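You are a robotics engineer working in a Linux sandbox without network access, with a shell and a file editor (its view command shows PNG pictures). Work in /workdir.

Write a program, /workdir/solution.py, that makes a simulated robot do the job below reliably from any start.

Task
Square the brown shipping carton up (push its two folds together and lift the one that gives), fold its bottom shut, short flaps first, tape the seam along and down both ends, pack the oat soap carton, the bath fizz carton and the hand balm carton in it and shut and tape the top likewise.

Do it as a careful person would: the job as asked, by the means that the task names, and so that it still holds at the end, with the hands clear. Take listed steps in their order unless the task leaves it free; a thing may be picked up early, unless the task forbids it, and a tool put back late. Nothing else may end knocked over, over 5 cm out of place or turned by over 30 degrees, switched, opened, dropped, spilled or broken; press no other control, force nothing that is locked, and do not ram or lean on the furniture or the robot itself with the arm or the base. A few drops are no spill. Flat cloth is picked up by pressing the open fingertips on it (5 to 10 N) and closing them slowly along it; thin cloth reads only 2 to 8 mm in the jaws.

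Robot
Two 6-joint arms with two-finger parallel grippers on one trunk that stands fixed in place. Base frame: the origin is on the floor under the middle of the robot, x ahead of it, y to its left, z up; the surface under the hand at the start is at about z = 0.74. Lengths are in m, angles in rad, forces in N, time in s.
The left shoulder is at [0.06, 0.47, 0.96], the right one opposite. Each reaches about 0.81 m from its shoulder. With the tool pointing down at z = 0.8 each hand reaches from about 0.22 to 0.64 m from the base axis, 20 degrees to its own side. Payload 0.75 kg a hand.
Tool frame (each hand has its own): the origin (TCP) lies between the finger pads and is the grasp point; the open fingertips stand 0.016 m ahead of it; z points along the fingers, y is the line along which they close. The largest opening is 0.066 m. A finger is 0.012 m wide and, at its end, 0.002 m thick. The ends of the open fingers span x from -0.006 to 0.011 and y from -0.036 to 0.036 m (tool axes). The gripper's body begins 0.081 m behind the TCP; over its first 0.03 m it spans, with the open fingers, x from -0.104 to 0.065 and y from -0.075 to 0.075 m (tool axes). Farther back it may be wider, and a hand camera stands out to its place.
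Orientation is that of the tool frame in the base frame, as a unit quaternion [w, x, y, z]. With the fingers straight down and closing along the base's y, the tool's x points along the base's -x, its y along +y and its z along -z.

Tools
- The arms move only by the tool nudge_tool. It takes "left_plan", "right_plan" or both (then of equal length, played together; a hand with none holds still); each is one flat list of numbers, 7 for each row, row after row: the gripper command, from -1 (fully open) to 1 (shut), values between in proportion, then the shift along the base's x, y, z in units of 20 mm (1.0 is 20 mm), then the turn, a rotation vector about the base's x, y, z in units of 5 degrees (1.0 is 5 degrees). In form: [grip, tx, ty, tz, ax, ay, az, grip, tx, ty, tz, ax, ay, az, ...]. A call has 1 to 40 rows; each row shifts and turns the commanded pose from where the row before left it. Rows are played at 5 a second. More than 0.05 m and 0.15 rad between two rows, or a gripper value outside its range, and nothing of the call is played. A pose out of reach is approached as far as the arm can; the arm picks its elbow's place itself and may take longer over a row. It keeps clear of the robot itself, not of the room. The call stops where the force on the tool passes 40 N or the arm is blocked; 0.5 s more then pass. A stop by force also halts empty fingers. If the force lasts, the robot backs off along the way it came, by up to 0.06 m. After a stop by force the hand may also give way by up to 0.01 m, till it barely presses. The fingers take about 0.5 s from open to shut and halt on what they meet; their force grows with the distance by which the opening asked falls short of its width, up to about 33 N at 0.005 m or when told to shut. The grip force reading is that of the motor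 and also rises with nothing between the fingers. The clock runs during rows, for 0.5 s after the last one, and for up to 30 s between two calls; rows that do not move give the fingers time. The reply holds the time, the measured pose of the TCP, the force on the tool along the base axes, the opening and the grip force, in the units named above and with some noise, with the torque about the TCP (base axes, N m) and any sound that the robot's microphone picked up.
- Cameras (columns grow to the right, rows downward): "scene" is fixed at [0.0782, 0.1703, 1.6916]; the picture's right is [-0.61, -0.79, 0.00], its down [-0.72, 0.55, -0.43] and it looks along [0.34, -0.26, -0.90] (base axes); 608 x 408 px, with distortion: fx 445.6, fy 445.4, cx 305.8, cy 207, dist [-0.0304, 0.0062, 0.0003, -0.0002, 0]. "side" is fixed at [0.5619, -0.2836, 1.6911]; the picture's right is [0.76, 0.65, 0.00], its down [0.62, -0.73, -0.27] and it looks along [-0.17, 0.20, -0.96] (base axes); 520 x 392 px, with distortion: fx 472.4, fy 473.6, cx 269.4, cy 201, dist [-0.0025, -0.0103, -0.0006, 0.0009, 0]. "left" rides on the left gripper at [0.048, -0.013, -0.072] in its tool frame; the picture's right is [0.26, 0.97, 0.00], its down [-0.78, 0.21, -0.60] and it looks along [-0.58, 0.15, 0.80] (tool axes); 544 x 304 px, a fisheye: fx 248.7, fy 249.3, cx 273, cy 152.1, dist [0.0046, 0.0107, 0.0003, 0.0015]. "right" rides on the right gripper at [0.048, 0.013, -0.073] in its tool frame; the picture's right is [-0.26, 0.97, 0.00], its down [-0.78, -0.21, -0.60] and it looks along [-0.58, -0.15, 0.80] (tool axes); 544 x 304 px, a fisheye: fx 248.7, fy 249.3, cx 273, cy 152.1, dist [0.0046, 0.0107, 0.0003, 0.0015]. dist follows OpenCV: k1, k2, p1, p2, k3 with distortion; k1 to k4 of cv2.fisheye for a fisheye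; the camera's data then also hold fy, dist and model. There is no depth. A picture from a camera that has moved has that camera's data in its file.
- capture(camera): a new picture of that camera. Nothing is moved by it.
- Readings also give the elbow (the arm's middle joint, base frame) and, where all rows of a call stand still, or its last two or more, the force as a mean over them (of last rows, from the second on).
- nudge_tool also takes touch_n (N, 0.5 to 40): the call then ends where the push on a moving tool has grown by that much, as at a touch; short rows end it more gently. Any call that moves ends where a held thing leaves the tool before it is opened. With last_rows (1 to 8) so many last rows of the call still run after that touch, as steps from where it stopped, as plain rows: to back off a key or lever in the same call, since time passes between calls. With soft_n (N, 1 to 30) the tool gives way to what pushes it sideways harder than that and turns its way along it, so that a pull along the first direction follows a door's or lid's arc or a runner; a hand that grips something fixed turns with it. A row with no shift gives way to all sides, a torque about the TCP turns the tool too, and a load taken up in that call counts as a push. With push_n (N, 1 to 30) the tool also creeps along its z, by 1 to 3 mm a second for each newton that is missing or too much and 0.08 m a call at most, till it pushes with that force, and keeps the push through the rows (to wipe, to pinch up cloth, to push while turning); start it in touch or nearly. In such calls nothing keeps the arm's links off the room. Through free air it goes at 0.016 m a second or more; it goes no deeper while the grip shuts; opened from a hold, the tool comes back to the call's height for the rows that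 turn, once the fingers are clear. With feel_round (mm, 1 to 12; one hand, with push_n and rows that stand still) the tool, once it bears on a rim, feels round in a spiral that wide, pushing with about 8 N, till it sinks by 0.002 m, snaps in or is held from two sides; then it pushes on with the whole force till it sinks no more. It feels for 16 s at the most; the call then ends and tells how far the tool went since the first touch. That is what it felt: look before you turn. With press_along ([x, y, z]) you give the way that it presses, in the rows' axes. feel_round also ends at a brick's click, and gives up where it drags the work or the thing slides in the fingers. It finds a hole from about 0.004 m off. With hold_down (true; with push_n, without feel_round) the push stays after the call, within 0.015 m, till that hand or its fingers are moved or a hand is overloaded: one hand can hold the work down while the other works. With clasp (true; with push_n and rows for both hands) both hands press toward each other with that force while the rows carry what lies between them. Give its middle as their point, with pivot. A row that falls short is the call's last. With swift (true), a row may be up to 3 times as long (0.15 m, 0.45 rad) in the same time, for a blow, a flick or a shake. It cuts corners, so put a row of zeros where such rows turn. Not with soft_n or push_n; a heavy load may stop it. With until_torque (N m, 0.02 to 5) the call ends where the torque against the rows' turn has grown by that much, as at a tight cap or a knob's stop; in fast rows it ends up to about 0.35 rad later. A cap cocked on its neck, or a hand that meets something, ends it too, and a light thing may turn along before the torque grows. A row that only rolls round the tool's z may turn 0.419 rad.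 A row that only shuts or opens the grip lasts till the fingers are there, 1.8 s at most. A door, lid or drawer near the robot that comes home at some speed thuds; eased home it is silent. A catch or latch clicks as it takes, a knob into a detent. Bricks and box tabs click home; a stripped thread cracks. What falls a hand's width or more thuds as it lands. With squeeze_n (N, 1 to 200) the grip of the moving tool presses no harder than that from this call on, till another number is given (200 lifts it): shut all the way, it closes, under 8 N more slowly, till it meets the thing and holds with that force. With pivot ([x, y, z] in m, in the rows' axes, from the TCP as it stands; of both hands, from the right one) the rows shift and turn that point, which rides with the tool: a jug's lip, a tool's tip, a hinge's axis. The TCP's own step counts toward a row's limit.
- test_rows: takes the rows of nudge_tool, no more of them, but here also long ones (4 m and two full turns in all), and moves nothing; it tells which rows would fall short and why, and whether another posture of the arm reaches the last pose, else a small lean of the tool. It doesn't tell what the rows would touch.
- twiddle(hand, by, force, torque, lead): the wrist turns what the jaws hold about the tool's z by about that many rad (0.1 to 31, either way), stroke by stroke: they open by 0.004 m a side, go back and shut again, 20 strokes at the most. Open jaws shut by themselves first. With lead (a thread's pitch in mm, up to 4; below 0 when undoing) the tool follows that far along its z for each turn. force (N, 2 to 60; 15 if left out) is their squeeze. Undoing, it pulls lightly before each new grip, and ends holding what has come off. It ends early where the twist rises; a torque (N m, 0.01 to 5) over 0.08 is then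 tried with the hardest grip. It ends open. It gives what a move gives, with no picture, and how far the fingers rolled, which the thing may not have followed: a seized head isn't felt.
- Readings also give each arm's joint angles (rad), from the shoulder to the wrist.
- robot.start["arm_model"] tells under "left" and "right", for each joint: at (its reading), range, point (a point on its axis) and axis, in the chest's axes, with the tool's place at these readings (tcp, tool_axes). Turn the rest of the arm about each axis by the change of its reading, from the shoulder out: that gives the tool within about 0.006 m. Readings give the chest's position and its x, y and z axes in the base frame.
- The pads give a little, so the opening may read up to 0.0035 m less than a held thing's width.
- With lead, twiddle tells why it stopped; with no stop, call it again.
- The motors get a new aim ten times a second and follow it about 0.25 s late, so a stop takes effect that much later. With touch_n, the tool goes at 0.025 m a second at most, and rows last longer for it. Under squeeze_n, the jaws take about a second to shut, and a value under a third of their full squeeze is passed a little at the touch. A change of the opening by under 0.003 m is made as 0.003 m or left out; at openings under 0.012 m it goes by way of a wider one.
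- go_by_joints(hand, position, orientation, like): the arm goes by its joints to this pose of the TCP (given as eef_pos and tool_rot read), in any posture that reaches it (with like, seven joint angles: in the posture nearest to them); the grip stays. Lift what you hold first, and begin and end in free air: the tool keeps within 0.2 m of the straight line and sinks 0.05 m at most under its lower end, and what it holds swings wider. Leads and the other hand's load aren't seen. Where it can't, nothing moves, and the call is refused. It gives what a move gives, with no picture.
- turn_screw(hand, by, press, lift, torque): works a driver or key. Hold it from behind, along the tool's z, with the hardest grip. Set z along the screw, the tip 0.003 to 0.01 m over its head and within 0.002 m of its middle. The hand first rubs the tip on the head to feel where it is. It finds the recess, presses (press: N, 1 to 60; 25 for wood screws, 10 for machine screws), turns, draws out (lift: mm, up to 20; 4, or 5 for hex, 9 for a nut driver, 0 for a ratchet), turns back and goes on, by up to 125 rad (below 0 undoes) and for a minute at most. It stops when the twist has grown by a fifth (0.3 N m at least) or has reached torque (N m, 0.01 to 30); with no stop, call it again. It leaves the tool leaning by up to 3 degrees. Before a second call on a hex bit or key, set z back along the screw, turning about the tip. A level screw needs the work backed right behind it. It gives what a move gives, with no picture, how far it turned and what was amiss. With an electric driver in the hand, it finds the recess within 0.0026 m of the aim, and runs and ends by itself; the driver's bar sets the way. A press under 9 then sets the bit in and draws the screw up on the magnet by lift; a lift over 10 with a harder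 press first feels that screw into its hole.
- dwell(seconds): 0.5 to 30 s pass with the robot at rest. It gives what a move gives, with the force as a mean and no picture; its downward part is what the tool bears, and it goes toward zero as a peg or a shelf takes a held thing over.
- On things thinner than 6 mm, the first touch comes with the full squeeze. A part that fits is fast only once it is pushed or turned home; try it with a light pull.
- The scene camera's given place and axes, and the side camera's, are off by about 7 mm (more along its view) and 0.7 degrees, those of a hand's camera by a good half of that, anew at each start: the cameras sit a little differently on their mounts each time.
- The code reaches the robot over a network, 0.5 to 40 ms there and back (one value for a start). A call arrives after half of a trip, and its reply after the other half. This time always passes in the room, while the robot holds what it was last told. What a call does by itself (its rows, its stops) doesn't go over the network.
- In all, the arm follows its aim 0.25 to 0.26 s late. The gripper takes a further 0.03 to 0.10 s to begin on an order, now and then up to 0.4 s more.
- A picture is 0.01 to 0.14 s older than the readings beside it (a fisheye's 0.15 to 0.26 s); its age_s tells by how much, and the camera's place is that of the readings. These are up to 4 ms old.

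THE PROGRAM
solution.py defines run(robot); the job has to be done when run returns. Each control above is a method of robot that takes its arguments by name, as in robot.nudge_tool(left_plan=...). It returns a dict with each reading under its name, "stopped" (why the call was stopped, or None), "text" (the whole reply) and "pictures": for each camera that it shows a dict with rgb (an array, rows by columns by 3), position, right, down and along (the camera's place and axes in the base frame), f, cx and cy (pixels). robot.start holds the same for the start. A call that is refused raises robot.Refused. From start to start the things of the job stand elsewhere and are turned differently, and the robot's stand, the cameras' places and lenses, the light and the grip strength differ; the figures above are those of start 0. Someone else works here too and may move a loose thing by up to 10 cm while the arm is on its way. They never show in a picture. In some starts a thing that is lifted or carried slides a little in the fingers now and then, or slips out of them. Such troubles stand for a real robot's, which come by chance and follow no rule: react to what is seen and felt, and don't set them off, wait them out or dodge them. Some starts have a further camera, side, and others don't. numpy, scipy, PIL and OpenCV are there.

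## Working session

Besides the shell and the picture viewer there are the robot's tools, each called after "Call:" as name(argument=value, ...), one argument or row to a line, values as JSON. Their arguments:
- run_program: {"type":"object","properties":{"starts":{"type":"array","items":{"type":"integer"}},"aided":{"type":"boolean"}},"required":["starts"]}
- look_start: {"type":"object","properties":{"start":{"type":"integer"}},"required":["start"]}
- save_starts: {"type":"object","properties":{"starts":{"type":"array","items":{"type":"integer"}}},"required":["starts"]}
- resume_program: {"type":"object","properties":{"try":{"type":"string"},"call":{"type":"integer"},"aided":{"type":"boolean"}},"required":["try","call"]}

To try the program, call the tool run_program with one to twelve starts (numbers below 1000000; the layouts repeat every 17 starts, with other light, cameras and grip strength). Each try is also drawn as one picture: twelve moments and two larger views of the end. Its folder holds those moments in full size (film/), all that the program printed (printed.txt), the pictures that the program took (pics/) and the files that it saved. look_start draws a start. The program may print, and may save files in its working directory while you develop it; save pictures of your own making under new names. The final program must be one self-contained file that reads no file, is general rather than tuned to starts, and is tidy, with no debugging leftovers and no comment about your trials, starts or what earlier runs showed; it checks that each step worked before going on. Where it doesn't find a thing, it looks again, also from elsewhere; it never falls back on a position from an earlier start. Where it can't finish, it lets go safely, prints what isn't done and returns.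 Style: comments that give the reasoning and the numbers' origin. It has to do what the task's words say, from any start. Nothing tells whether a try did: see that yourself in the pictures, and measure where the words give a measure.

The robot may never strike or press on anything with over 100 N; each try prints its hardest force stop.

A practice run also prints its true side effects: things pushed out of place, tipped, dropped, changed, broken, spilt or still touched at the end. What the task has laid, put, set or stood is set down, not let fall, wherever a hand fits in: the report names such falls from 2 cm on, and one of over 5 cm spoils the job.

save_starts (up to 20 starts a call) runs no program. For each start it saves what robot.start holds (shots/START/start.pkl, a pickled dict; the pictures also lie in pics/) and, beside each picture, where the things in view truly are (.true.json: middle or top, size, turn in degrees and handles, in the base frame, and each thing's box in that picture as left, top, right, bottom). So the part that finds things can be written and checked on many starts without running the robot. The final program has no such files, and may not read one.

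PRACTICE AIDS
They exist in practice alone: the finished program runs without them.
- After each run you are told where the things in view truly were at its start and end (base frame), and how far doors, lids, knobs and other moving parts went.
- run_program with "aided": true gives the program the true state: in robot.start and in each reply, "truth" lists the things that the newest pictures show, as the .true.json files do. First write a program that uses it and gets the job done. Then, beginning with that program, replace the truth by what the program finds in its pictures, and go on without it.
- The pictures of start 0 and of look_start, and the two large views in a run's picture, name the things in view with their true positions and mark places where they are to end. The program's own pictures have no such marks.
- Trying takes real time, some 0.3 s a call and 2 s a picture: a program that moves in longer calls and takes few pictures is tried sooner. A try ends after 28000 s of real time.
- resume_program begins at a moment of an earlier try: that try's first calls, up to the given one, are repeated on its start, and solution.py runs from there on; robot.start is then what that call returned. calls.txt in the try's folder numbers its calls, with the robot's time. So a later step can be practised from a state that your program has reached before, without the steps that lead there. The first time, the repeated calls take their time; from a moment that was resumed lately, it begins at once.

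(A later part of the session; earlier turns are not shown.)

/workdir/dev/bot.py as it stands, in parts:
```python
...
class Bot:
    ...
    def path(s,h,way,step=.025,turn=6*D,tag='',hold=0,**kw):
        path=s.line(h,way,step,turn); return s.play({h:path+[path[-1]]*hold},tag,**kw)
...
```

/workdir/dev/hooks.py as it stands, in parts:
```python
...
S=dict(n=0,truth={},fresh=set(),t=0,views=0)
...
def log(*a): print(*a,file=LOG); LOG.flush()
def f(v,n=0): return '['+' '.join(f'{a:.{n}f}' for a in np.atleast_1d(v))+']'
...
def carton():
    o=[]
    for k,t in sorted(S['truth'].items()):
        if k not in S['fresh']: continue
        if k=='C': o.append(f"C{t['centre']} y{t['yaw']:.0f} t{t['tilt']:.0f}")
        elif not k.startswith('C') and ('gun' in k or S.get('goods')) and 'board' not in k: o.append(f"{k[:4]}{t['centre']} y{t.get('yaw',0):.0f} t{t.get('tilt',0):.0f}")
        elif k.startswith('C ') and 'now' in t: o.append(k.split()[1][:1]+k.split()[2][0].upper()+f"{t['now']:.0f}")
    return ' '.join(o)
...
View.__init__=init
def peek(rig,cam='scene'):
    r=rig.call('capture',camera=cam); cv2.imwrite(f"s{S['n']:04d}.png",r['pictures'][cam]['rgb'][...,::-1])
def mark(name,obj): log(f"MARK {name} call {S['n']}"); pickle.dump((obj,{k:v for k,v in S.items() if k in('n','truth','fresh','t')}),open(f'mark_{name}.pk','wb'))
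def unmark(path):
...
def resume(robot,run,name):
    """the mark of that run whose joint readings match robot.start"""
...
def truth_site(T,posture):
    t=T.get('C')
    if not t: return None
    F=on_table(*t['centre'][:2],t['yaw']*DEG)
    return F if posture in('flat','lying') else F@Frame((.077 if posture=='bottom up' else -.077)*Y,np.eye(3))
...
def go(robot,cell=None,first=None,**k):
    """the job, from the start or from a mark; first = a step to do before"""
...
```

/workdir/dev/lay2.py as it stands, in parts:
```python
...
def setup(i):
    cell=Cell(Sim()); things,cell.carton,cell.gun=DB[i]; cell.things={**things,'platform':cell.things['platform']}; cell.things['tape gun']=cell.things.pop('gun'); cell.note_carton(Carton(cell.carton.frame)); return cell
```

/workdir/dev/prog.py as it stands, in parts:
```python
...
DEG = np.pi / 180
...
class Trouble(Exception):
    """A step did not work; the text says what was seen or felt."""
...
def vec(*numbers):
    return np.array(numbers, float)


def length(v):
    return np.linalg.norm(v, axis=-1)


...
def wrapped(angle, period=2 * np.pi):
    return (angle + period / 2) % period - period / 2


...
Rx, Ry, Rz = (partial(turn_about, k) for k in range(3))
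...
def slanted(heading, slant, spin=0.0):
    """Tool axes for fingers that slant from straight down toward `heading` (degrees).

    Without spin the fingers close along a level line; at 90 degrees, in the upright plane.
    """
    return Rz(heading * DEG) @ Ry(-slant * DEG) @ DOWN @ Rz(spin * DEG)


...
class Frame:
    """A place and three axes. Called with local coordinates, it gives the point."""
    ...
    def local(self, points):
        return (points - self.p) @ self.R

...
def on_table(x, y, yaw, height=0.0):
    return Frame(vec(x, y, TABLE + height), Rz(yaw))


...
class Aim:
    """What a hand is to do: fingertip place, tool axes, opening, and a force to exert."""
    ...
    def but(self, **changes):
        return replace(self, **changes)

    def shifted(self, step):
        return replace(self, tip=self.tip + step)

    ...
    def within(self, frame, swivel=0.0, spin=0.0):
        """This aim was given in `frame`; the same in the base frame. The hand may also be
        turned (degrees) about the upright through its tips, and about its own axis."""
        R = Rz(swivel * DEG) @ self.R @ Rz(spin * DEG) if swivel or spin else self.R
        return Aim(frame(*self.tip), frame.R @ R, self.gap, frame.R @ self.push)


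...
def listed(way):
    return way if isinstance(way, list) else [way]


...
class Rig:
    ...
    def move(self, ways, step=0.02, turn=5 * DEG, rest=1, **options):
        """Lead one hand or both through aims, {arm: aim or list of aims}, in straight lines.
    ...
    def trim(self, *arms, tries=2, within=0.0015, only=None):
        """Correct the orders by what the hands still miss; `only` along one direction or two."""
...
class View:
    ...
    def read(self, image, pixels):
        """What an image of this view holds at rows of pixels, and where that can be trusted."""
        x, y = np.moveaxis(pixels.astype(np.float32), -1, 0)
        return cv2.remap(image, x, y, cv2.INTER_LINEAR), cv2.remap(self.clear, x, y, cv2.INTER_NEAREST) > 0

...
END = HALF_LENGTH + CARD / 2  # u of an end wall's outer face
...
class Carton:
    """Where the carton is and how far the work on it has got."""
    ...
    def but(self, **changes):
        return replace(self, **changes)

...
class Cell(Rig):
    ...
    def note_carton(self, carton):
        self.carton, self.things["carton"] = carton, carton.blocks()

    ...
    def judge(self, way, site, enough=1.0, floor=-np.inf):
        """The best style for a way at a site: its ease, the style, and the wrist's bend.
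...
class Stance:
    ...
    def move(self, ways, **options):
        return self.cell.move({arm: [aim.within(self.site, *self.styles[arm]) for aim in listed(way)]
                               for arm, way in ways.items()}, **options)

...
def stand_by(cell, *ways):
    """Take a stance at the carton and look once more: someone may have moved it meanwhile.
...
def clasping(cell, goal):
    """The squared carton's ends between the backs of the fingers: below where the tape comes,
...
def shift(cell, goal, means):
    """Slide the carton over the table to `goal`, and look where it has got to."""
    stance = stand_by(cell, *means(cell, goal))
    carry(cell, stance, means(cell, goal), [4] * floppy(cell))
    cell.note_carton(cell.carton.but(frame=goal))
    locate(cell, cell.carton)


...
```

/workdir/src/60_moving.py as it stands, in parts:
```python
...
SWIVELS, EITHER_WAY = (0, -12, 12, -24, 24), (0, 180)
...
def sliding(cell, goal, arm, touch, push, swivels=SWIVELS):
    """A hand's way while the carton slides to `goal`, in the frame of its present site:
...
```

View /workdir/v/m.png

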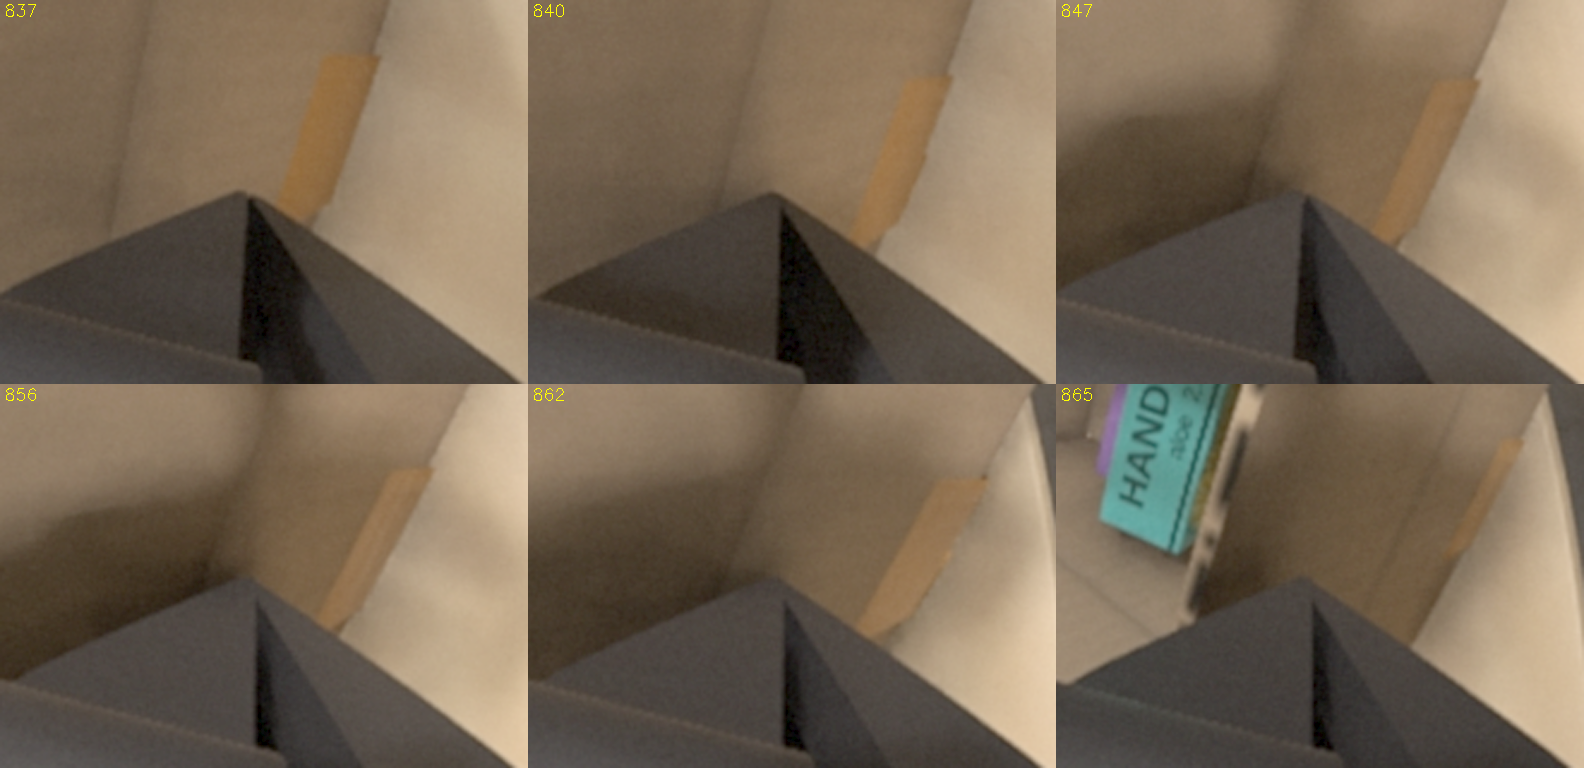

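```bash
cd /workdir; cat > dev/stick.py <<'E'
from hooks import *
def true(cell):
    peek(cell); return truth_site(S['truth'],'upright')
def trial(cell,tag,slant=35,height=.085,force=7,swivel=0,spin=0,gap=0,move=0,leave='out',wait=2,yaw=0):
    T=true(cell); T=T@Frame(S['off'],np.eye(3)); cell.note_carton(cell.carton.but(frame=T))
    A={a:Aim(vec(a.side*(END+gap/2*np.cos(slant*DEG)),0,height),slanted(90+90*a.side,slant,90*a.side),gap) for a in cell.arms}
    def mv(fn,site=T,**k): cell.move({a:[x.within(site,swivel,spin) for x in listed(fn(a,A[a]))] for a in cell.arms},**k)
    mv(lambda a,x:x.shifted(a.side*.015*X),rest=2); cell.trim(*cell.arms)
    mv(lambda a,x:[x,x.but(push=-force*a.side*X)],step=.005,rest=wait)
    G=T@Frame(vec(0,move,0),Rz(yaw*DEG))
    if move or yaw: mv(lambda a,x:x.but(push=-force*a.side*X),G,step=.008,turn=4*DEG,rest=2)
    T1=true(cell); F=[(a.force@T1.R)[0] for a in cell.arms]; d=length(cell.left.tip-cell.right.tip)
    way={'out':vec(.015,0,0),'axis':.026*vec(np.sin(slant*DEG),0,np.cos(slant*DEG)),'down':vec(.015,0,-.015)}[leave]
    mv(lambda a,x:[x,x.shifted(way*(a.side,1,1))],G,step=.012,rest=2)
    T2=true(cell); F2=[(a.force@T1.R)[0] for a in cell.arms]
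    log('TRIAL',tag,f'F{f(F)} d{d*1e3:.0f} -> F{f(F2)} moved',f(T1.local(T2.p)[:2]*1e3),f'{wrapped(T2.yaw-T1.yaw)/DEG:.0f} t{S["truth"]["C"]["tilt"]:.0f}')
    # get free: along the fingers, then back
    mv(lambda a,x:[x.shifted(vec(a.side*.045,0,.08))],G,step=.012,rest=2)
    T3=true(cell); log('TRIAL    then',f(T1.local(T3.p)[:2]*1e3),f'{wrapped(T3.yaw-T1.yaw)/DEG:.0f}',f([(a.force@T1.R)[0] for a in cell.arms]),cell.sounds); cell.sounds=''
def begin(cell):
    stance = stand_by(cell, *clasping(cell, cell.carton.frame)); S['off']=true(cell).local(stance.site.p)*(1,1,0)
E
cat > solution.py <<'E'
import sys; sys.path.insert(0,'/workdir/dev')
from stick import *
def run(robot):
    cell=resume(robot,'069','*')
    def first(cell):
        begin(cell)
        trial(cell,'still')
        trial(cell,'still 11N',force=11)
        trial(cell,'yaw20',yaw=20)
        trial(cell,'yaw20',yaw=20)
        trial(cell,'still')
        trial(cell,'still 11N',force=11)
        trial(cell,'v-20',move=-.02)
        trial(cell,'v+20',move=.02)
        trial(cell,'yaw-20',yaw=-20)
        trial(cell,'yaw20 axis',yaw=20,leave='axis')
    go(robot,cell,first=first,stop=lambda what,name,cell: what!='first',patience=0)
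E
python3 - <<'E'
p='/workdir/dev/hooks.py'; s=open(p).read()
print(s[s.index('def peek'):s.index('def mark')])
E
```

```text
def peek(rig,cam='scene'):
    r=rig.call('capture',camera=cam); cv2.imwrite(f"s{S['n']:04d}.png",r['pictures'][cam]['rgb'][...,::-1])
```

Call:
resume_program(
  try="069_start1",
  call=823,
  aided=true,
)

```text
start 1: the program ran to its end; ended at 1263 s after 112 calls; force stops 0; side effects: none; picture: runs/073_start1/film.png
truly, at the start (base frame, m): brown shipping carton middle [0.395, -0.142, 0.742], turned -52.0 degrees; oat soap carton middle [0.567, 0.205, 0.764], turned 145.0 degrees; brown shipping carton inside top [0.36, -0.17, 0.818], turned -52.0 degrees; bath fizz carton middle [0.507, 0.147, 0.768], turned 145.0 degrees; hand balm carton middle [0.465, 0.078, 0.765], turned 145.0 degrees; brown shipping carton front bottom flap middle [0.325, -0.197, 0.742], turned to 0.0 degrees (shut 90.0, open 0.0); brown shipping carton left wall middle [0.373, -0.115, 0.748], turned to 2.0 degrees (shut 90.0, open 0.0); brown shipping carton left bottom flap middle [0.306, -0.167, 0.748], turned to 0.0 degrees (shut 90.0, open 0.0); brown shipping carton back wall middle [0.487, -0.261, 0.751], turned to 178.0 degrees (shut 90.0, open 0.0); brown shipping carton back bottom flap middle [0.417, -0.315, 0.751], turned to 0.0 degrees (shut 90.0, open 0.0); brown shipping carton left top flap middle [0.44, -0.062, 0.748], turned to 0.0 degrees (shut 90.0, open 0.0); brown shipping carton front top flap middle [0.465, -0.088, 0.742], turned to 0.0 degrees (shut 90.0, open 0.0); brown shipping carton right wall middle [0.509, -0.288, 0.744], turned to 2.0 degrees (shut 90.0, open 0.0); brown shipping carton right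 bottom flap middle [0.442, -0.341, 0.744], turned to -0.0 degrees (shut 90.0, open 0.0); brown shipping carton back top flap middle [0.557, -0.206, 0.751], turned to 0.0 degrees (shut 90.0, open 0.0); brown shipping carton right top flap middle [0.576, -0.236, 0.744], turned to -0.0 degrees (shut 90.0, open 0.0)
truly, at the end (base frame, m): brown shipping carton middle [0.382, -0.048, 0.792], turned -44.0 degrees; oat soap carton middle [0.326, -0.068, 0.762], turned -134.0 degrees; brown shipping carton inside top [0.328, -0.103, 0.748], turned -44.0 degrees; bath fizz carton middle [0.358, -0.112, 0.766], turned -134.0 degrees; hand balm carton middle [0.325, -0.097, 0.799], turned -134.0 degrees; brown shipping carton right top flap middle [0.409, -0.182, 0.877], turned to -0.0 degrees (shut 90.0, open 0.0); brown shipping carton left top flap middle [0.25, -0.026, 0.877], turned to 1.4 degrees (shut 90.0, open 0.0); brown shipping carton right wall middle [0.409, -0.182, 0.792], turned to 88.9 degrees (shut 90.0, open 0.0); brown shipping carton left wall middle [0.249, -0.025, 0.792], turned to 88.9 degrees (shut 90.0, open 0.0); brown shipping carton back top flap middle [0.276, -0.159, 0.881], turned to 0.7 degrees (shut 90.0, open 0.0); brown shipping carton front top flap middle [0.382, -0.048, 0.881], turned to -0.1 degrees (shut 90.0, open 0.0); brown shipping carton right bottom flap middle [0.381, -0.156, 0.746], turned to 89.8 degrees (shut 90.0, open 0.0); brown shipping carton left bottom flap middle [0.277, -0.052, 0.746], turned to 89.8 degrees (shut 90.0, open 0.0); brown shipping carton back wall middle [0.276, -0.159, 0.792], turned to 91.1 degrees (shut 90.0, open 0.0); brown shipping carton back bottom flap middle [0.303, -0.132, 0.742], turned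 to 90.2 degrees (shut 90.0, open 0.0); carton leaflet middle [0.753, -0.279, 0.873], turned -86.0 degrees
truly, parts that move: brown shipping carton front bottom flap turns from 90 (shut) to 0 (open) degrees: 0 at the start, 0 to 90.3 on the way, 90.3 at the end; brown shipping carton left wall turns from 90 (shut) to 0 (open) degrees: 2 at the start, 2 to 88.9 on the way, 88.9 at the end; brown shipping carton left bottom flap turns from 90 (shut) to 0 (open) degrees: 0 at the start, 0 to 90 on the way, 89.8 at the end; brown shipping carton back wall turns from 90 (shut) to 0 (open) degrees: 178 at the start, 91.1 to 178 on the way, 91.1 at the end; brown shipping carton back bottom flap turns from 90 (shut) to 0 (open) degrees: 0 at the start, 0 to 90.3 on the way, 90.2 at the end; brown shipping carton left top flap turns from 90 (shut) to 0 (open) degrees: 0 at the start, -0.7 to 1.4 on the way, 1.4 at the end; brown shipping carton front top flap turns from 90 (shut) to 0 (open) degrees: 0 at the start, -0.1 to 0 on the way, -0.1 at the end; brown shipping carton right wall turns from 90 (shut) to 0 (open) degrees: 2 at the start, 2 to 88.9 on the way, 88.9 at the end
stopped at 935
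calls 935 t 1263 wall 172
```

```bash
cd /workdir; grep "TRIAL\|PRINT" runs/073_start1/log.txt
```

```text
TRIAL still F[-12 10] d230 -> F[3 -1] moved [0 1] 0 t90
TRIAL    then [0 1] 0 [2 -1] heard: snap
TRIAL still 11N F[-14 15] d229 -> F[6 -0] moved [-14 -2] -1 t90
TRIAL    then [-40 -5] -1 [1 -1] 
TRIAL yaw20 F[-7 9] d230 -> F[2 -1] moved [-3 -1] 0 t90
TRIAL    then [-3 -1] 0 [3 -0] 
TRIAL yaw20 F[-10 6] d230 -> F[3 -1] moved [0 0] 0 t90
TRIAL    then [0 0] 0 [3 -0] 
TRIAL still F[-10 10] d230 -> F[2 -2] moved [-1 -1] 0 t90
TRIAL    then [-1 -1] 0 [2 0] 
TRIAL still 11N F[-17 15] d230 -> F[2 -2] moved [-1 -0] 0 t90
TRIAL    then [-1 -0] 0 [3 -0] 
TRIAL v-20 F[-11 10] d230 -> F[3 -1] moved [0 0] 0 t90
TRIAL    then [0 0] 0 [2 1] 
TRIAL v+20 F[-4 6] d230 -> F[2 -1] moved [0 0] 0 t90
TRIAL    then [0 0] 0 [3 0] 
TRIAL yaw-20 F[-5 8] d229 -> F[4 -0] moved [0 1] 0 t90
TRIAL    then [0 1] 0 [2 -1] 
TRIAL yaw20 axis F[-12 7] d230 -> F[2 -0] moved [1 -1] 1 t90
TRIAL    then [1 -1] 1 [3 -0] 
```

```bash
cd /workdir; cat > solution.py <<'E'
import sys; sys.path.insert(0,'/workdir/dev')
from stick import *
def run(robot):
    cell=resume(robot,'069','*')
    def first(cell):
        begin(cell)
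        for k in range(3):
            for slant in 24,21,28,35,42:
                trial(cell,f'slant{slant} 14N',force=14,slant=slant,yaw=(8,-8,0)[k],height=.08 if slant<25 else .085,leave='axis' if k==2 else 'out')
            T=true(cell)
            if T.p[1]>-.14: shift(cell,on_table(.37,-.17,-80*DEG),clasping); begin(cell)
    go(robot,cell,first=first,stop=lambda what,name,cell: what!='first',patience=0)
E
sed -i 's/    stance = stand_by(cell, \*clasping(cell, cell.carton.frame)); S/    locate(cell,cell.carton); stance = stand_by(cell, *clasping(cell, cell.carton.frame)); S/' dev/stick.py
```

```text
(no output)
```

Call:
resume_program(
  try="069_start1",
  call=823,
  aided=true,
)

```text
start 1: the program ran to its end; ended at 1188 s after 47 calls; force stops 0; side effects: carton right is still touched; carton left is still touched; ct cream does not stay where it was left; ct fizz does not stay where it was left; picture: runs/074_start1/film.png
truly, at the start (base frame, m): brown shipping carton middle [0.395, -0.142, 0.742], turned -52.0 degrees; oat soap carton middle [0.567, 0.205, 0.764], turned 145.0 degrees; brown shipping carton inside top [0.36, -0.17, 0.818], turned -52.0 degrees; bath fizz carton middle [0.507, 0.147, 0.768], turned 145.0 degrees; hand balm carton middle [0.465, 0.078, 0.765], turned 145.0 degrees; brown shipping carton front bottom flap middle [0.325, -0.197, 0.742], turned to 0.0 degrees (shut 90.0, open 0.0); brown shipping carton left wall middle [0.373, -0.115, 0.748], turned to 2.0 degrees (shut 90.0, open 0.0); brown shipping carton left bottom flap middle [0.306, -0.167, 0.748], turned to 0.0 degrees (shut 90.0, open 0.0); brown shipping carton back wall middle [0.487, -0.261, 0.751], turned to 178.0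 degrees (shut 90.0, open 0.0); brown shipping carton back bottom flap middle [0.417, -0.315, 0.751], turned to 0.0 degrees (shut 90.0, open 0.0); brown shipping carton left top flap middle [0.44, -0.062, 0.748], turned to 0.0 degrees (shut 90.0, open 0.0); brown shipping carton front top flap middle [0.465, -0.088, 0.742], turned to 0.0 degrees (shut 90.0, open 0.0); brown shipping carton right wall middle [0.509, -0.288, 0.744], turned to 2.0 degrees (shut 90.0, open 0.0); brown shipping carton right bottom flap middle [0.442, -0.341, 0.744], turned to -0.0 degrees (shut 90.0, open 0.0); brown shipping carton back top flap middle [0.557, -0.206, 0.751], turned to 0.0 degrees (shut 90.0, open 0.0); brown shipping carton right top flap middle [0.576, -0.236, 0.744], turned to -0.0 degrees (shut 90.0, open 0.0)
truly, at the end (base frame, m): brown shipping carton middle [0.391, -0.045, 0.872], turned -62.0 degrees; oat soap carton middle [0.332, -0.049, 0.843], turned -151.0 degrees; brown shipping carton inside top [0.322, -0.081, 0.829], turned -62.0 degrees; bath fizz carton middle [0.349, -0.1, 0.846], turned -151.0 degrees; hand balm carton middle [0.323, -0.078, 0.88], turned -151.0 degrees; brown shipping carton left top flap middle [0.272, 0.015, 0.96], turned to -1.0 degrees (shut 90.0, open 0.0); brown shipping carton right top flap middle [0.379, -0.181, 0.956], turned to 1.4 degrees (shut 90.0, open 0.0); brown shipping carton right wall middle [0.377, -0.181, 0.871], turned to 88.9 degrees (shut 90.0, open 0.0); brown shipping carton left wall middle [0.271, 0.015, 0.875], turned to 88.9 degrees (shut 90.0, open 0.0); brown shipping carton right bottom flap middle [0.357, -0.148, 0.825], turned to 89.9 degrees (shut 90.0, open 0.0); brown shipping carton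 left bottom flap middle [0.288, -0.018, 0.828], turned to 89.9 degrees (shut 90.0, open 0.0); brown shipping carton front top flap middle [0.393, -0.046, 0.96], turned to -0.1 degrees (shut 90.0, open 0.0); brown shipping carton back wall middle [0.257, -0.121, 0.875], turned to 91.1 degrees (shut 90.0, open 0.0); brown shipping carton back top flap middle [0.26, -0.121, 0.963], turned to 0.7 degrees (shut 90.0, open 0.0); brown shipping carton back bottom flap middle [0.29, -0.102, 0.823], turned to 90.2 degrees (shut 90.0, open 0.0); green work board middle [0.513, 0.145, 0.744], turned 145.0 degrees
truly, parts that move: brown shipping carton front bottom flap turns from 90 (shut) to 0 (open) degrees: 0 at the start, 0 to 90.3 on the way, 90.3 at the end; brown shipping carton left wall turns from 90 (shut) to 0 (open) degrees: 2 at the start, 2 to 88.9 on the way, 88.9 at the end; brown shipping carton left bottom flap turns from 90 (shut) to 0 (open) degrees: 0 at the start, 0 to 90 on the way, 89.9 at the end; brown shipping carton back wall turns from 90 (shut) to 0 (open) degrees: 178 at the start, 91.1 to 178 on the way, 91.1 at the end; brown shipping carton back bottom flap turns from 90 (shut) to 0 (open) degrees: 0 at the start, 0 to 90.3 on the way, 90.2 at the end; brown shipping carton left top flap turns from 90 (shut) to 0 (open) degrees: 0 at the start, -1.1 to 3.6 on the way, -1 at the end; brown shipping carton front top flap turns from 90 (shut) to 0 (open) degrees: 0 at the start, -0.1 to 0 on the way, -0.1 at the end; brown shipping carton right wall turns from 90 (shut) to 0 (open) degrees: 2 at the start, 2 to 88.9 on the way, 88.9 at the end
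[#869 t1188] Trouble while first: stopped in row 9 (right hand): the arm was blocked; the commanded pose is now the measured one
stopped at 870
calls 870 t 1188 wall 85
```

```bash
cd /workdir; grep "TRIAL\|PRINT" runs/074_start1/log.txt | sed 's/TRIAL//' | paste - -
```

```text
 slant24 14N F[-16 17] d229 -> F[5 -1] moved [-13 -2] 0 t90	    then [-64 -7] 0 [5 1] heard: snap
 slant21 14N F[-15 19] d231 -> F[3 -1] moved [-1 -1] 0 t90	    then [-1 -1] 0 [3 -0] 
 slant28 14N F[-15 17] d229 -> F[16 -11] moved [-12 -5] 0 t90	PRINT Trouble while first: stopped in row 9 (right hand): the arm was blocked; the commanded pose is now the measured one
```

```bash
cd /workdir; ls runs/074_start1/film | tail -5; python3 -c "
import cv2,glob
for p in sorted(glob.glob('runs/074_start1/film/*'))[-3:]+['runs/074_start1/film.png']: print(p,cv2.imread(p).shape if p.endswith('png') or p.endswith('jpg') else '')
"; tail -12 runs/074_start1/log.txt | cut -c1-170
```

```text
07_1175s.png
08_1175s.png
09_1183s.png
10_1188s.png
11_1188s.png
runs/074_start1/film/09_1183s.png (400, 640, 3)
runs/074_start1/film/10_1188s.png (400, 640, 3)
runs/074_start1/film/11_1188s.png (400, 640, 3)
runs/074_start1/film.png (1000, 1280, 3)
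#862 nu trial:8 t1178 l[0.305 0.020 0.824] e[-0 -0 -1][-0 0 0] F[0 0 0] w0 | r[0.392 -0.221 0.823] e[-1 0 -2][-0 0 0] F[1 1 -0] w1 
#863 nu trial:8 t1180 r[0.392 -0.221 0.823] e[-1 0 -2][-0 0 0] F[2 0 -0] w1 
#864 nu mv:7 t1182 l[0.312 0.005 0.826] e[2 -1 1][-1 -0 0] F[-7 20 -0] w0 | r[0.388 -0.211 0.823] e[0 -4 -2][-0 0 -1] F[5 -18 -0] w0 
#865 nu mv:7 t1183 l[0.301 -0.002 0.825] e[6 -1 0][-1 -0 -0] F[-6 14 3] w0 | r[0.405 -0.206 0.825] e[2 -5 -0][-0 -0 -1] F[5 -16 -2] w0 
#866 ca peek:47 t1183   C[0.411, -0.068, 0.793] y-62 t90 bB90 bT1 bW91 fT-0 lB90 lT-1 lW89 rB90 rT1 rW89
#867 nu mv:7 t1186 l[0.292 0.006 0.826] e[4 -7 1][-1 -0 1] F[8 -14 -1] w0 | r[0.396 -0.195 0.826] e[-14 19 1][1 0 2] F[-6 9 -0] w0 
#868 ca peek:47 t1186   C[0.401, -0.06, 0.793] y-62 t90 bB90 bT1 bW91 fT-0 lB90 lT-1 lW89 rB90 rT1 rW89
TRIAL slant28 14N F[-15 17] d229 -> F[16 -11] moved [-12 -5] 0 t90
#869 nu mv:7 t1188 l[0.282 0.020 0.908] e[-0 -0 -0][0 0 0] F[-1 1 -1] w0 | r[0.387 -0.182 0.903] e[-0 -0 -0][0 0 0] F[1 -1 -1] w0 stopped in row 9 (right hand): the arm w
PRINT Trouble while first: stopped in row 9 (right hand): the arm was blocked; the commanded pose is now the measured one
#870 ca peek:47 t1188   C[0.391, -0.045, 0.872] y-62 t89 bB90 bT1 bW91 fT-0 lB90 lT-1 lW89 rB90 rT1 rW89
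MARK 870 call 870
```

View /workdir/runs/074_start1/film.png

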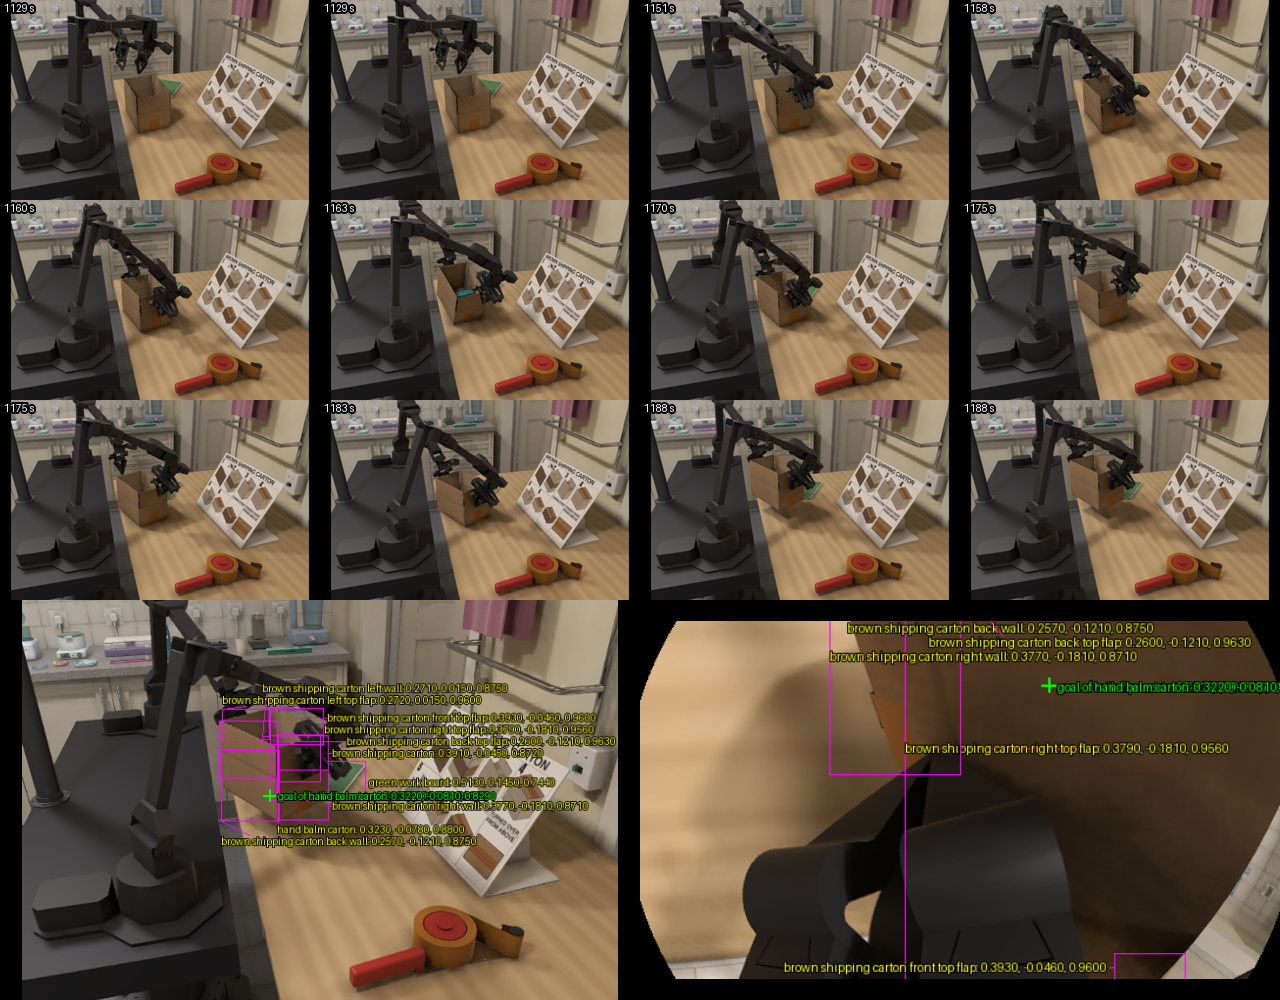

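```bash
cd /workdir; cat > solution.py <<'E'
import sys; sys.path.insert(0,'/workdir/dev')
from stick import *
def run(robot):
    cell=resume(robot,'069','*')
    def first(cell):
        begin(cell)
        for k in range(4):
            yaw=(15,-15)[k%2]
            trial(cell,'21 14N',force=14,slant=21,yaw=yaw,height=.07)
            trial(cell,'18 14N',force=14,slant=18,yaw=-yaw,height=.07)
        for k in range(4):
            yaw=(15,-15)[k%2]
            trial(cell,'35 open 14N',force=14,slant=35,gap=.02,yaw=yaw,height=.08)
            trial(cell,'28 open 14N',force=14,slant=28,gap=.02,yaw=-yaw,height=.08)
    go(robot,cell,first=first,stop=lambda what,name,cell: what!='first',patience=0)
E
python3 - <<'E'
p='/workdir/dev/stick.py'; s=open(p).read()
s=s.replace("""log('TRIAL',tag,""","""log('TRIAL',tag,f'lag {f(G.local(T1.p)[:2]*1e3-S["off"][:2]*-1e3)} {wrapped(T1.yaw-G.yaw)/DEG:.0f}',""")
s=s.replace("END+gap/2*np.cos(slant*DEG))","END+gap/2*np.cos(slant*DEG)+max(0,.1-height)*np.tan(max(0,23-slant)*DEG))")
open(p,'w').write(s)
E
```

```text
(no output)
```

Call:
resume_program(
  try="069_start1",
  call=823,
  aided=true,
)

```text
start 1: the program ran to its end; ended at 1274 s after 115 calls; force stops 0; side effects: carton right is still touched; carton left is still touched; picture: runs/075_start1/film.png
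truly, at the start (base frame, m): brown shipping carton middle [0.395, -0.142, 0.742], turned -52.0 degrees; oat soap carton middle [0.567, 0.205, 0.764], turned 145.0 degrees; brown shipping carton inside top [0.36, -0.17, 0.818], turned -52.0 degrees; bath fizz carton middle [0.507, 0.147, 0.768], turned 145.0 degrees; hand balm carton middle [0.465, 0.078, 0.765], turned 145.0 degrees; brown shipping carton front bottom flap middle [0.325, -0.197, 0.742], turned to 0.0 degrees (shut 90.0, open 0.0); brown shipping carton left wall middle [0.373, -0.115, 0.748], turned to 2.0 degrees (shut 90.0, open 0.0); brown shipping carton left bottom flap middle [0.306, -0.167, 0.748], turned to 0.0 degrees (shut 90.0, open 0.0); brown shipping carton back wall middle [0.487, -0.261, 0.751], turned to 178.0 degrees (shut 90.0, open 0.0); brown shipping carton back bottom flap middle [0.417, -0.315, 0.751], turned to 0.0 degrees (shut 90.0, open 0.0); brown shipping carton left top flap middle [0.44, -0.062, 0.748], turned to 0.0 degrees (shut 90.0, open 0.0); brown shipping carton front top flap middle [0.465, -0.088, 0.742], turned to 0.0 degrees (shut 90.0, open 0.0); brown shipping carton right wall middle [0.509, -0.288, 0.744], turned to 2.0 degrees (shut 90.0, open 0.0); brown shipping carton right bottom flap middle [0.442, -0.341, 0.744], turned to -0.0 degrees (shut 90.0, open 0.0); brown shipping carton back top flap middle [0.557, -0.206, 0.751], turned to 0.0 degrees (shut 90.0, open 0.0); brown shipping carton right top flap middle [0.576, -0.236, 0.744], turned to -0.0 degrees (shut 90.0, open 0.0)
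truly, at the end (base frame, m): brown shipping carton middle [0.454, -0.151, 0.875], turned -77.0 degrees; oat soap carton middle [0.396, -0.139, 0.844], turned -167.0 degrees; brown shipping carton inside top [0.379, -0.169, 0.831], turned -77.0 degrees; bath fizz carton middle [0.399, -0.193, 0.849], turned -167.0 degrees; hand balm carton middle [0.379, -0.163, 0.882], turned -167.0 degrees; brown shipping carton right wall middle [0.403, -0.278, 0.877], turned to 88.9 degrees (shut 90.0, open 0.0); brown shipping carton left top flap middle [0.356, -0.064, 0.958], turned to 8.0 degrees (shut 90.0, open 0.0); brown shipping carton right top flap middle [0.402, -0.273, 0.961], turned to 6.7 degrees (shut 90.0, open 0.0); brown shipping carton left wall middle [0.354, -0.06, 0.874], turned to 88.9 degrees (shut 90.0, open 0.0); brown shipping carton right bottom flap middle [0.394, -0.242, 0.829], turned to 89.7 degrees (shut 90.0, open 0.0); brown shipping carton left bottom flap middle [0.363, -0.098, 0.827], turned to 89.7 degrees (shut 90.0, open 0.0); brown shipping carton front top flap middle [0.454, -0.15, 0.964], turned to -0.1 degrees (shut 90.0, open 0.0); brown shipping carton back wall middle [0.304, -0.187, 0.875], turned to 91.1 degrees (shut 90.0, open 0.0); brown shipping carton back top flap middle [0.305, -0.186, 0.964], turned to 0.7 degrees (shut 90.0, open 0.0); brown shipping carton back bottom flap middle [0.341, -0.18, 0.825], turned to 90.0 degrees (shut 90.0, open 0.0); green work board middle [0.513, 0.145, 0.744], turned 145.0 degrees
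truly, parts that move: brown shipping carton front bottom flap turns from 90 (shut) to 0 (open) degrees: 0 at the start, 0 to 90.3 on the way, 90 at the end; brown shipping carton left wall turns from 90 (shut) to 0 (open) degrees: 2 at the start, 2 to 88.9 on the way, 88.9 at the end; brown shipping carton left bottom flap turns from 90 (shut) to 0 (open) degrees: 0 at the start, 0 to 90 on the way, 89.7 at the end; brown shipping carton back wall turns from 90 (shut) to 0 (open) degrees: 178 at the start, 91.1 to 178 on the way, 91.1 at the end; brown shipping carton back bottom flap turns from 90 (shut) to 0 (open) degrees: 0 at the start, 0 to 90.3 on the way, 90 at the end; brown shipping carton left top flap turns from 90 (shut) to 0 (open) degrees: 0 at the start, -0.7 to 19.8 on the way, 8 at the end; brown shipping carton front top flap turns from 90 (shut) to 0 (open) degrees: 0 at the start, -0.1 to 0 on the way, -0.1 at the end; brown shipping carton right wall turns from 90 (shut) to 0 (open) degrees: 2 at the start, 2 to 88.9 on the way, 88.9 at the end
[#937 t1274] Trouble while first: stopped in row 10 (right hand): the arm was blocked (hand on something outside); the commanded pose is now the measured one
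stopped at 938
calls 938 t 1274 wall 204
```

```bash
cd /workdir; grep "TRIAL\|PRINT" runs/075_start1/log.txt | sed 's/TRIAL//' | paste - -
```

```text
 21 14N lag [1 13] -6 F[-12 20] d233 -> F[3 -0] moved [0 0] 0 t90	    then [0 0] 0 [4 0] heard: snap
 18 14N lag [9 3] 4 F[-19 15] d238 -> F[3 -2] moved [0 0] 0 t90	    then [0 0] 0 [1 -1] 
 21 14N lag [2 2] 1 F[-21 17] d233 -> F[3 -1] moved [0 0] 0 t90	    then [0 0] 0 [3 0] 
 18 14N lag [-3 11] -6 F[-10 17] d237 -> F[3 -2] moved [-1 0] 0 t90	    then [-1 0] 0 [4 0] 
 21 14N lag [-1 6] -4 F[-12 17] d233 -> F[3 -1] moved [1 0] 1 t90	    then [1 0] 1 [3 -0] 
 18 14N lag [7 4] 2 F[-21 16] d238 -> F[4 -2] moved [0 0] 0 t90	    then [0 0] 0 [3 -1] 
 21 14N lag [4 4] 0 F[-19 15] d233 -> F[4 -2] moved [0 0] 0 t90	    then [0 0] 0 [2 1] 
 18 14N lag [1 13] -7 F[-12 18] d237 -> F[4 -2] moved [0 0] 0 t90	    then [0 0] 0 [2 -0] 
 35 open 14N lag [-5 11] -8 F[-12 16] d247 -> F[12 -8] moved [3 -18] 8 t90	PRINT Trouble while first: stopped in row 10 (right hand): the arm was blocked (hand on something outside); the commanded pose is now the measured one
```

```bash
cd /workdir; grep " ca peek" runs/075_start1/log.txt | grep -o "lT[-0-9]* \|rT[-0-9]*" | tr -d '\n' | sed 's/lT/ /g; s/ rT/\//g'; echo; cat > solution.py <<'E'
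import sys; sys.path.insert(0,'/workdir/dev')
from stick import *
def run(robot):
    cell=resume(robot,'069','*')
    def first(cell):
        begin(cell)
        for k in range(2):
            trial(cell,'21 7N',force=7,slant=21,yaw=20,move=-.02,height=.07)
            trial(cell,'21 7N',force=7,slant=21,yaw=-20,move=.02,height=.07)
        for k in range(4):
            trial(cell,'35 aside 14N',force=14,slant=35,v=-.045)
    go(robot,cell,first=first,stop=lambda what,name,cell: what!='first',patience=0)
E
sed -i 's/wait=2,yaw=0):/wait=2,yaw=0,v=0):/; s/\*DEG)),0,height)/*DEG)),v,height)/' dev/stick.py
```

```text
 -1/-0 -1/-0 8/12 1/6 1/1 1/1 16/17 4/10 2/6 2/6 18/12 6/5 6/5 6/5 17/17 9/6 7/5 7/5 15/17 7/8 6/6 6/6 20/20 8/11 6/9 6/9 14/11 4/8 5/8 5/8 15/17 12/7 8/7 8/7 8/7 8/7 8/7
```

Call:
resume_program(
  try="069_start1",
  call=823,
  aided=true,
)

```text
start 1: the program ran to its end; ended at 1252 s after 100 calls; force stops 0; side effects: none; picture: runs/076_start1/film.png
truly, at the start (base frame, m): brown shipping carton middle [0.395, -0.142, 0.742], turned -52.0 degrees; oat soap carton middle [0.567, 0.205, 0.764], turned 145.0 degrees; brown shipping carton inside top [0.36, -0.17, 0.818], turned -52.0 degrees; bath fizz carton middle [0.507, 0.147, 0.768], turned 145.0 degrees; hand balm carton middle [0.465, 0.078, 0.765], turned 145.0 degrees; brown shipping carton front bottom flap middle [0.325, -0.197, 0.742], turned to 0.0 degrees (shut 90.0, open 0.0); brown shipping carton left wall middle [0.373, -0.115, 0.748], turned to 2.0 degrees (shut 90.0, open 0.0); brown shipping carton left bottom flap middle [0.306, -0.167, 0.748], turned to 0.0 degrees (shut 90.0, open 0.0); brown shipping carton back wall middle [0.487,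 -0.261, 0.751], turned to 178.0 degrees (shut 90.0, open 0.0); brown shipping carton back bottom flap middle [0.417, -0.315, 0.751], turned to 0.0 degrees (shut 90.0, open 0.0); brown shipping carton left top flap middle [0.44, -0.062, 0.748], turned to 0.0 degrees (shut 90.0, open 0.0); brown shipping carton front top flap middle [0.465, -0.088, 0.742], turned to 0.0 degrees (shut 90.0, open 0.0); brown shipping carton right wall middle [0.509, -0.288, 0.744], turned to 2.0 degrees (shut 90.0, open 0.0); brown shipping carton right bottom flap middle [0.442, -0.341, 0.744], turned to -0.0 degrees (shut 90.0, open 0.0); brown shipping carton back top flap middle [0.557, -0.206, 0.751], turned to 0.0 degrees (shut 90.0, open 0.0); brown shipping carton right top flap middle [0.576, -0.236, 0.744], turned to -0.0 degrees (shut 90.0, open 0.0)
truly, at the end (base frame, m): brown shipping carton middle [0.449, -0.099, 0.792], turned -87.0 degrees; oat soap carton middle [0.394, -0.078, 0.762], turned -177.0 degrees; brown shipping carton inside top [0.372, -0.104, 0.748], turned -87.0 degrees; bath fizz carton middle [0.388, -0.131, 0.766], turned -177.0 degrees; hand balm carton middle [0.374, -0.098, 0.799], turned -176.0 degrees; brown shipping carton left top flap middle [0.366, 0.005, 0.877], turned to 3.3 degrees (shut 90.0, open 0.0); brown shipping carton right top flap middle [0.378, -0.212, 0.877], turned to 6.6 degrees (shut 90.0, open 0.0); brown shipping carton left wall middle [0.366, 0.007, 0.792], turned to 88.9 degrees (shut 90.0, open 0.0); brown shipping carton right wall middle [0.378, -0.217, 0.792], turned to 88.9 degrees (shut 90.0, open 0.0); brown shipping carton back top flap middle [0.296, -0.111, 0.881], turned to 0.7 degrees (shut 90.0, open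 0.0); brown shipping carton left bottom flap middle [0.368, -0.031, 0.746], turned to 89.8 degrees (shut 90.0, open 0.0); brown shipping carton right bottom flap middle [0.376, -0.179, 0.746], turned to 89.8 degrees (shut 90.0, open 0.0); brown shipping carton back wall middle [0.295, -0.111, 0.792], turned to 91.1 degrees (shut 90.0, open 0.0); brown shipping carton front top flap middle [0.449, -0.099, 0.881], turned to -0.1 degrees (shut 90.0, open 0.0); brown shipping carton back bottom flap middle [0.334, -0.108, 0.742], turned to 90.1 degrees (shut 90.0, open 0.0); green work board middle [0.513, 0.145, 0.744], turned 145.0 degrees
truly, parts that move: brown shipping carton front bottom flap turns from 90 (shut) to 0 (open) degrees: 0 at the start, 0 to 90.3 on the way, 90.3 at the end; brown shipping carton left wall turns from 90 (shut) to 0 (open) degrees: 2 at the start, 2 to 88.9 on the way, 88.9 at the end; brown shipping carton left bottom flap turns from 90 (shut) to 0 (open) degrees: 0 at the start, 0 to 90 on the way, 89.8 at the end; brown shipping carton back wall turns from 90 (shut) to 0 (open) degrees: 178 at the start, 91.1 to 178 on the way, 91.1 at the end; brown shipping carton back bottom flap turns from 90 (shut) to 0 (open) degrees: 0 at the start, 0 to 90.3 on the way, 90.1 at the end; brown shipping carton left top flap turns from 90 (shut) to 0 (open) degrees: 0 at the start, -0.7 to 14.6 on the way, 3.3 at the end; brown shipping carton front top flap turns from 90 (shut) to 0 (open) degrees: 0 at the start, -0.1 to 0 on the way, -0.1 at the end; brown shipping carton right wall turns from 90 (shut) to 0 (open) degrees: 2 at the start, 2 to 88.9 on the way, 88.9 at the end
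stopped at 923
calls 923 t 1252 wall 143
```

```bash
cd /workdir; grep "TRIAL\|PRINT" runs/076_start1/log.txt | sed 's/TRIAL//' | paste - -
```

```text
 21 7N lag [2 11] -5 F[-5 10] d234 -> F[3 0] moved [0 0] 0 t90	    then [0 0] 0 [2 -0] heard: snap
 21 7N lag [5 3] 2 F[-11 9] d235 -> F[3 -1] moved [0 0] 0 t90	    then [0 0] 0 [2 -1] 
 21 7N lag [1 6] -4 F[-5 8] d234 -> F[4 -1] moved [-1 0] 0 t90	    then [-1 0] 0 [4 -0] 
 21 7N lag [1 2] 1 F[-13 7] d234 -> F[3 -2] moved [0 0] 0 t90	    then [0 0] 0 [2 0] 
 35 aside 14N lag [0 1] 0 F[-20 20] d229 -> F[6 0] moved [-12 -5] -1 t90	    then [-43 -6] 3 [3 -1] 
 35 aside 14N lag [0 1] 0 F[-19 18] d229 -> F[2 -1] moved [-1 0] 0 t90	    then [-1 0] 0 [2 0] 
 35 aside 14N lag [-1 2] 0 F[-16 17] d229 -> F[2 -1] moved [0 0] 0 t90	    then [0 0] 0 [1 -0] 
 35 aside 14N lag [-1 1] -1 F[-19 18] d229 -> F[3 -1] moved [-1 1] 0 t90	    then [-1 1] 0 [2 -1] 
```

```bash
cd /workdir/dev; cat lay2.py | head -30; cp ../src/60_moving.py /tmp/60_before.py; cat > a.py <<'E'
exec(open('/workdir/dev/ld.py').read())
from lay2 import *
cell=setup(1)
for n in list(cell.things):
    if n not in('table','platform'): del cell.things[n]
cell.sealed=['bottom up']
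def ways(slant,sw,h):
    return [sliding(cell, cell.carton.frame, arm, Aim(vec(arm.side * END, 0, h), slanted(90 + 90 * arm.side, slant, 90 * arm.side)), -7 * arm.side * X, sw) for arm in cell.arms]
for h in .085,.156:
  for yaw in -110,-90,-60,-32:
    print('h',h,'yaw',yaw)
    for x in .33,.38,.43:
        row=''
        for slant,sw in (35,SWIVELS),(20,SWIVELS[:3]),(20,(0,)):
            for y in -.06,-.1,-.14,-.18,-.22,-.26,-.3:
                cell.note_carton(Carton(on_table(x,y,yaw*DEG),'upright'))
                e=[min(1,cell.judge(w,cell.carton.frame)[0]) for w in ways(slant,sw,h)]
                row+=('#' if min(e)>.5 else '+' if min(e)>0 else 'lr'[int(np.argmin(e))])
            row+='  '
        print('  ',x,row)
E
python3 a.py; grep -n "def slanted" -A8 ../src/10_geometry.py
```

```text
import pickle
from prog import *
from sim import Sim
DB=pickle.load(open('/workdir/dev/layouts.pk','rb'))
def setup(i):
    cell=Cell(Sim()); things,cell.carton,cell.gun=DB[i]; cell.things={**things,'platform':cell.things['platform']}; cell.things['tape gun']=cell.things.pop('gun'); cell.note_carton(Carton(cell.carton.frame)); return cell
h 0.085 yaw -110
   0.33 ######l  ####lll  ####lll  
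   0.38 #####ll  ###+lll  ###llll  
   0.43 ####lll  ##lllll  ##lllll  
h 0.085 yaw -90
   0.33 #######  #####ll  #####ll  
   0.38 ######l  #####ll  #####ll  
   0.43 #####+l  ####lll  ####lll  
h 0.085 yaw -60
   0.33 #######  ######l  ######l  
   0.38 ######+  #####ll  #####ll  
   0.43 ######l  #####ll  #####ll  
h 0.085 yaw -32
   0.33 ++++++l  #####ll  ####lll  
   0.38 ######l  ####lll  r###lll  
   0.43 rr###ll  rrr#lll  rrrrlll  
h 0.156 yaw -110
   0.33 ######l  ####lll  ####lll  
   0.38 #####ll  ###llll  ##+llll  
   0.43 ####lll  ##lllll  #llllll  
h 0.156 yaw -90
   0.33 #######  #####ll  #####ll  
   0.38 ######l  ####lll  ####lll  
   0.43 #####ll  ####lll  ###llll  
h 0.156 yaw -60
   0.33 #######  #####ll  #####ll  
   0.38 ######l  #####ll  #####ll  
   0.43 ######l  ####lll  ####lll  
h 0.156 yaw -32
   0.33 ######l  ####lll  ####lll  
   0.38 ######l  r###lll  rr##lll  
   0.43 rrrrrll  rrrrlll  rrrrlll  
75:def slanted(heading, slant, spin=0.0):
76-    """Tool axes for fingers that slant from straight down toward `heading` (degrees).
77-
78-    Without spin the fingers close along a level line; at 90 degrees, in the upright plane.
79-    """
80-    return Rz(heading * DEG) @ Ry(-slant * DEG) @ DOWN @ Rz(spin * DEG)
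81-
82-
83-@dataclass(frozen=True)
```

```bash
cd /workdir; cat >> dev/stick.py <<'E'
def trial2(cell,tag,remedies,slant=35,height=.085,force=12,goal=None):
    T=true(cell)@Frame(S['off'],np.eye(3)); cell.note_carton(cell.carton.but(frame=T)); G=goal or T
    A={a:Aim(vec(a.side*END,0,height),slanted(90+90*a.side,slant,90*a.side)) for a in cell.arms}
    def mv(fn,site,**k): cell.move({a:[x.within(site) for x in listed(fn(a,A[a]))] for a in cell.arms},**k)
    mv(lambda a,x:x.shifted(a.side*.015*X),T,rest=2); cell.trim(*cell.arms)
    mv(lambda a,x:[x,x.but(push=-force*a.side*X)],T,step=.005,rest=1)
    mv(lambda a,x:x.but(push=-force*a.side*X),G,step=.008,turn=4*DEG,rest=2)
    F=[(a.force@G.R)[0] for a in cell.arms]; T1=true(cell); o=''
    def gaps():
        T2=true(cell); return np.array([a.side*(T2.local(a.tip)-g)[0]*1e3 for a,g in zip(cell.arms,G0)])
    G0=[T1.local(a.tip) for a in cell.arms]
    mv(lambda a,x:[x,x.shifted(a.side*.012*X)],G,step=.012,rest=2); g=gaps(); o+=f(g)
    for r in remedies:
        if g.min()>4: break
        if r=='down': mv(lambda a,x:[x.shifted(vec(a.side*.012,0,-.025)),x.shifted(vec(a.side*.016,0,-.025))],G,step=.008,rest=2)
        if r=='open': mv(lambda a,x:[x.shifted(vec(a.side*.02,0,0)).but(gap=.02),x.shifted(vec(a.side*.02,0,0))],G,step=.002,rest=2)
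        if r in('steep','flat'):
            R=lambda a:slanted(90+90*a.side,slant+(-17 if r=='steep' else 25),90*a.side)
            mv(lambda a,x:[x.shifted(vec(a.side*.012,0,0)).but(R=R(a)),x.shifted(vec(a.side*.02,0,0)).but(R=R(a))],G,step=.008,rest=2)
        if r=='swivel': mv(lambda a,x:[x.shifted(vec(a.side*.012,0,0)).but(R=Rz(-15*DEG)@x.R),x.shifted(vec(a.side*.02,0,0))],G,step=.008,rest=2)
        g=gaps(); o+=f' {r}{f(g)}F{f([a.force[2] for a in cell.arms])}'
    log('TRIAL',tag,f'F{f(F)}',o)
    if g.min()<=4:
        if g.max()<=4: raise Trouble('both stuck')
        mv(lambda a,x:[x.shifted(vec(a.side*.03,0,.075))],G,step=.012,rest=2)
E
cat > solution.py <<'E'
import sys; sys.path.insert(0,'/workdir/dev')
from stick import *
def run(robot):
    cell=resume(robot,'069','*')
    def first(cell):
        begin(cell)
        for k in range(14):
            trial2(cell,'35',['down','flat','steep','swivel','open'],goal=on_table(.37,-.16,(-50,-85)[k%2]*DEG))
    go(robot,cell,first=first,stop=lambda what,name,cell: what!='first',patience=0)
E
```

```text
(no output)
```

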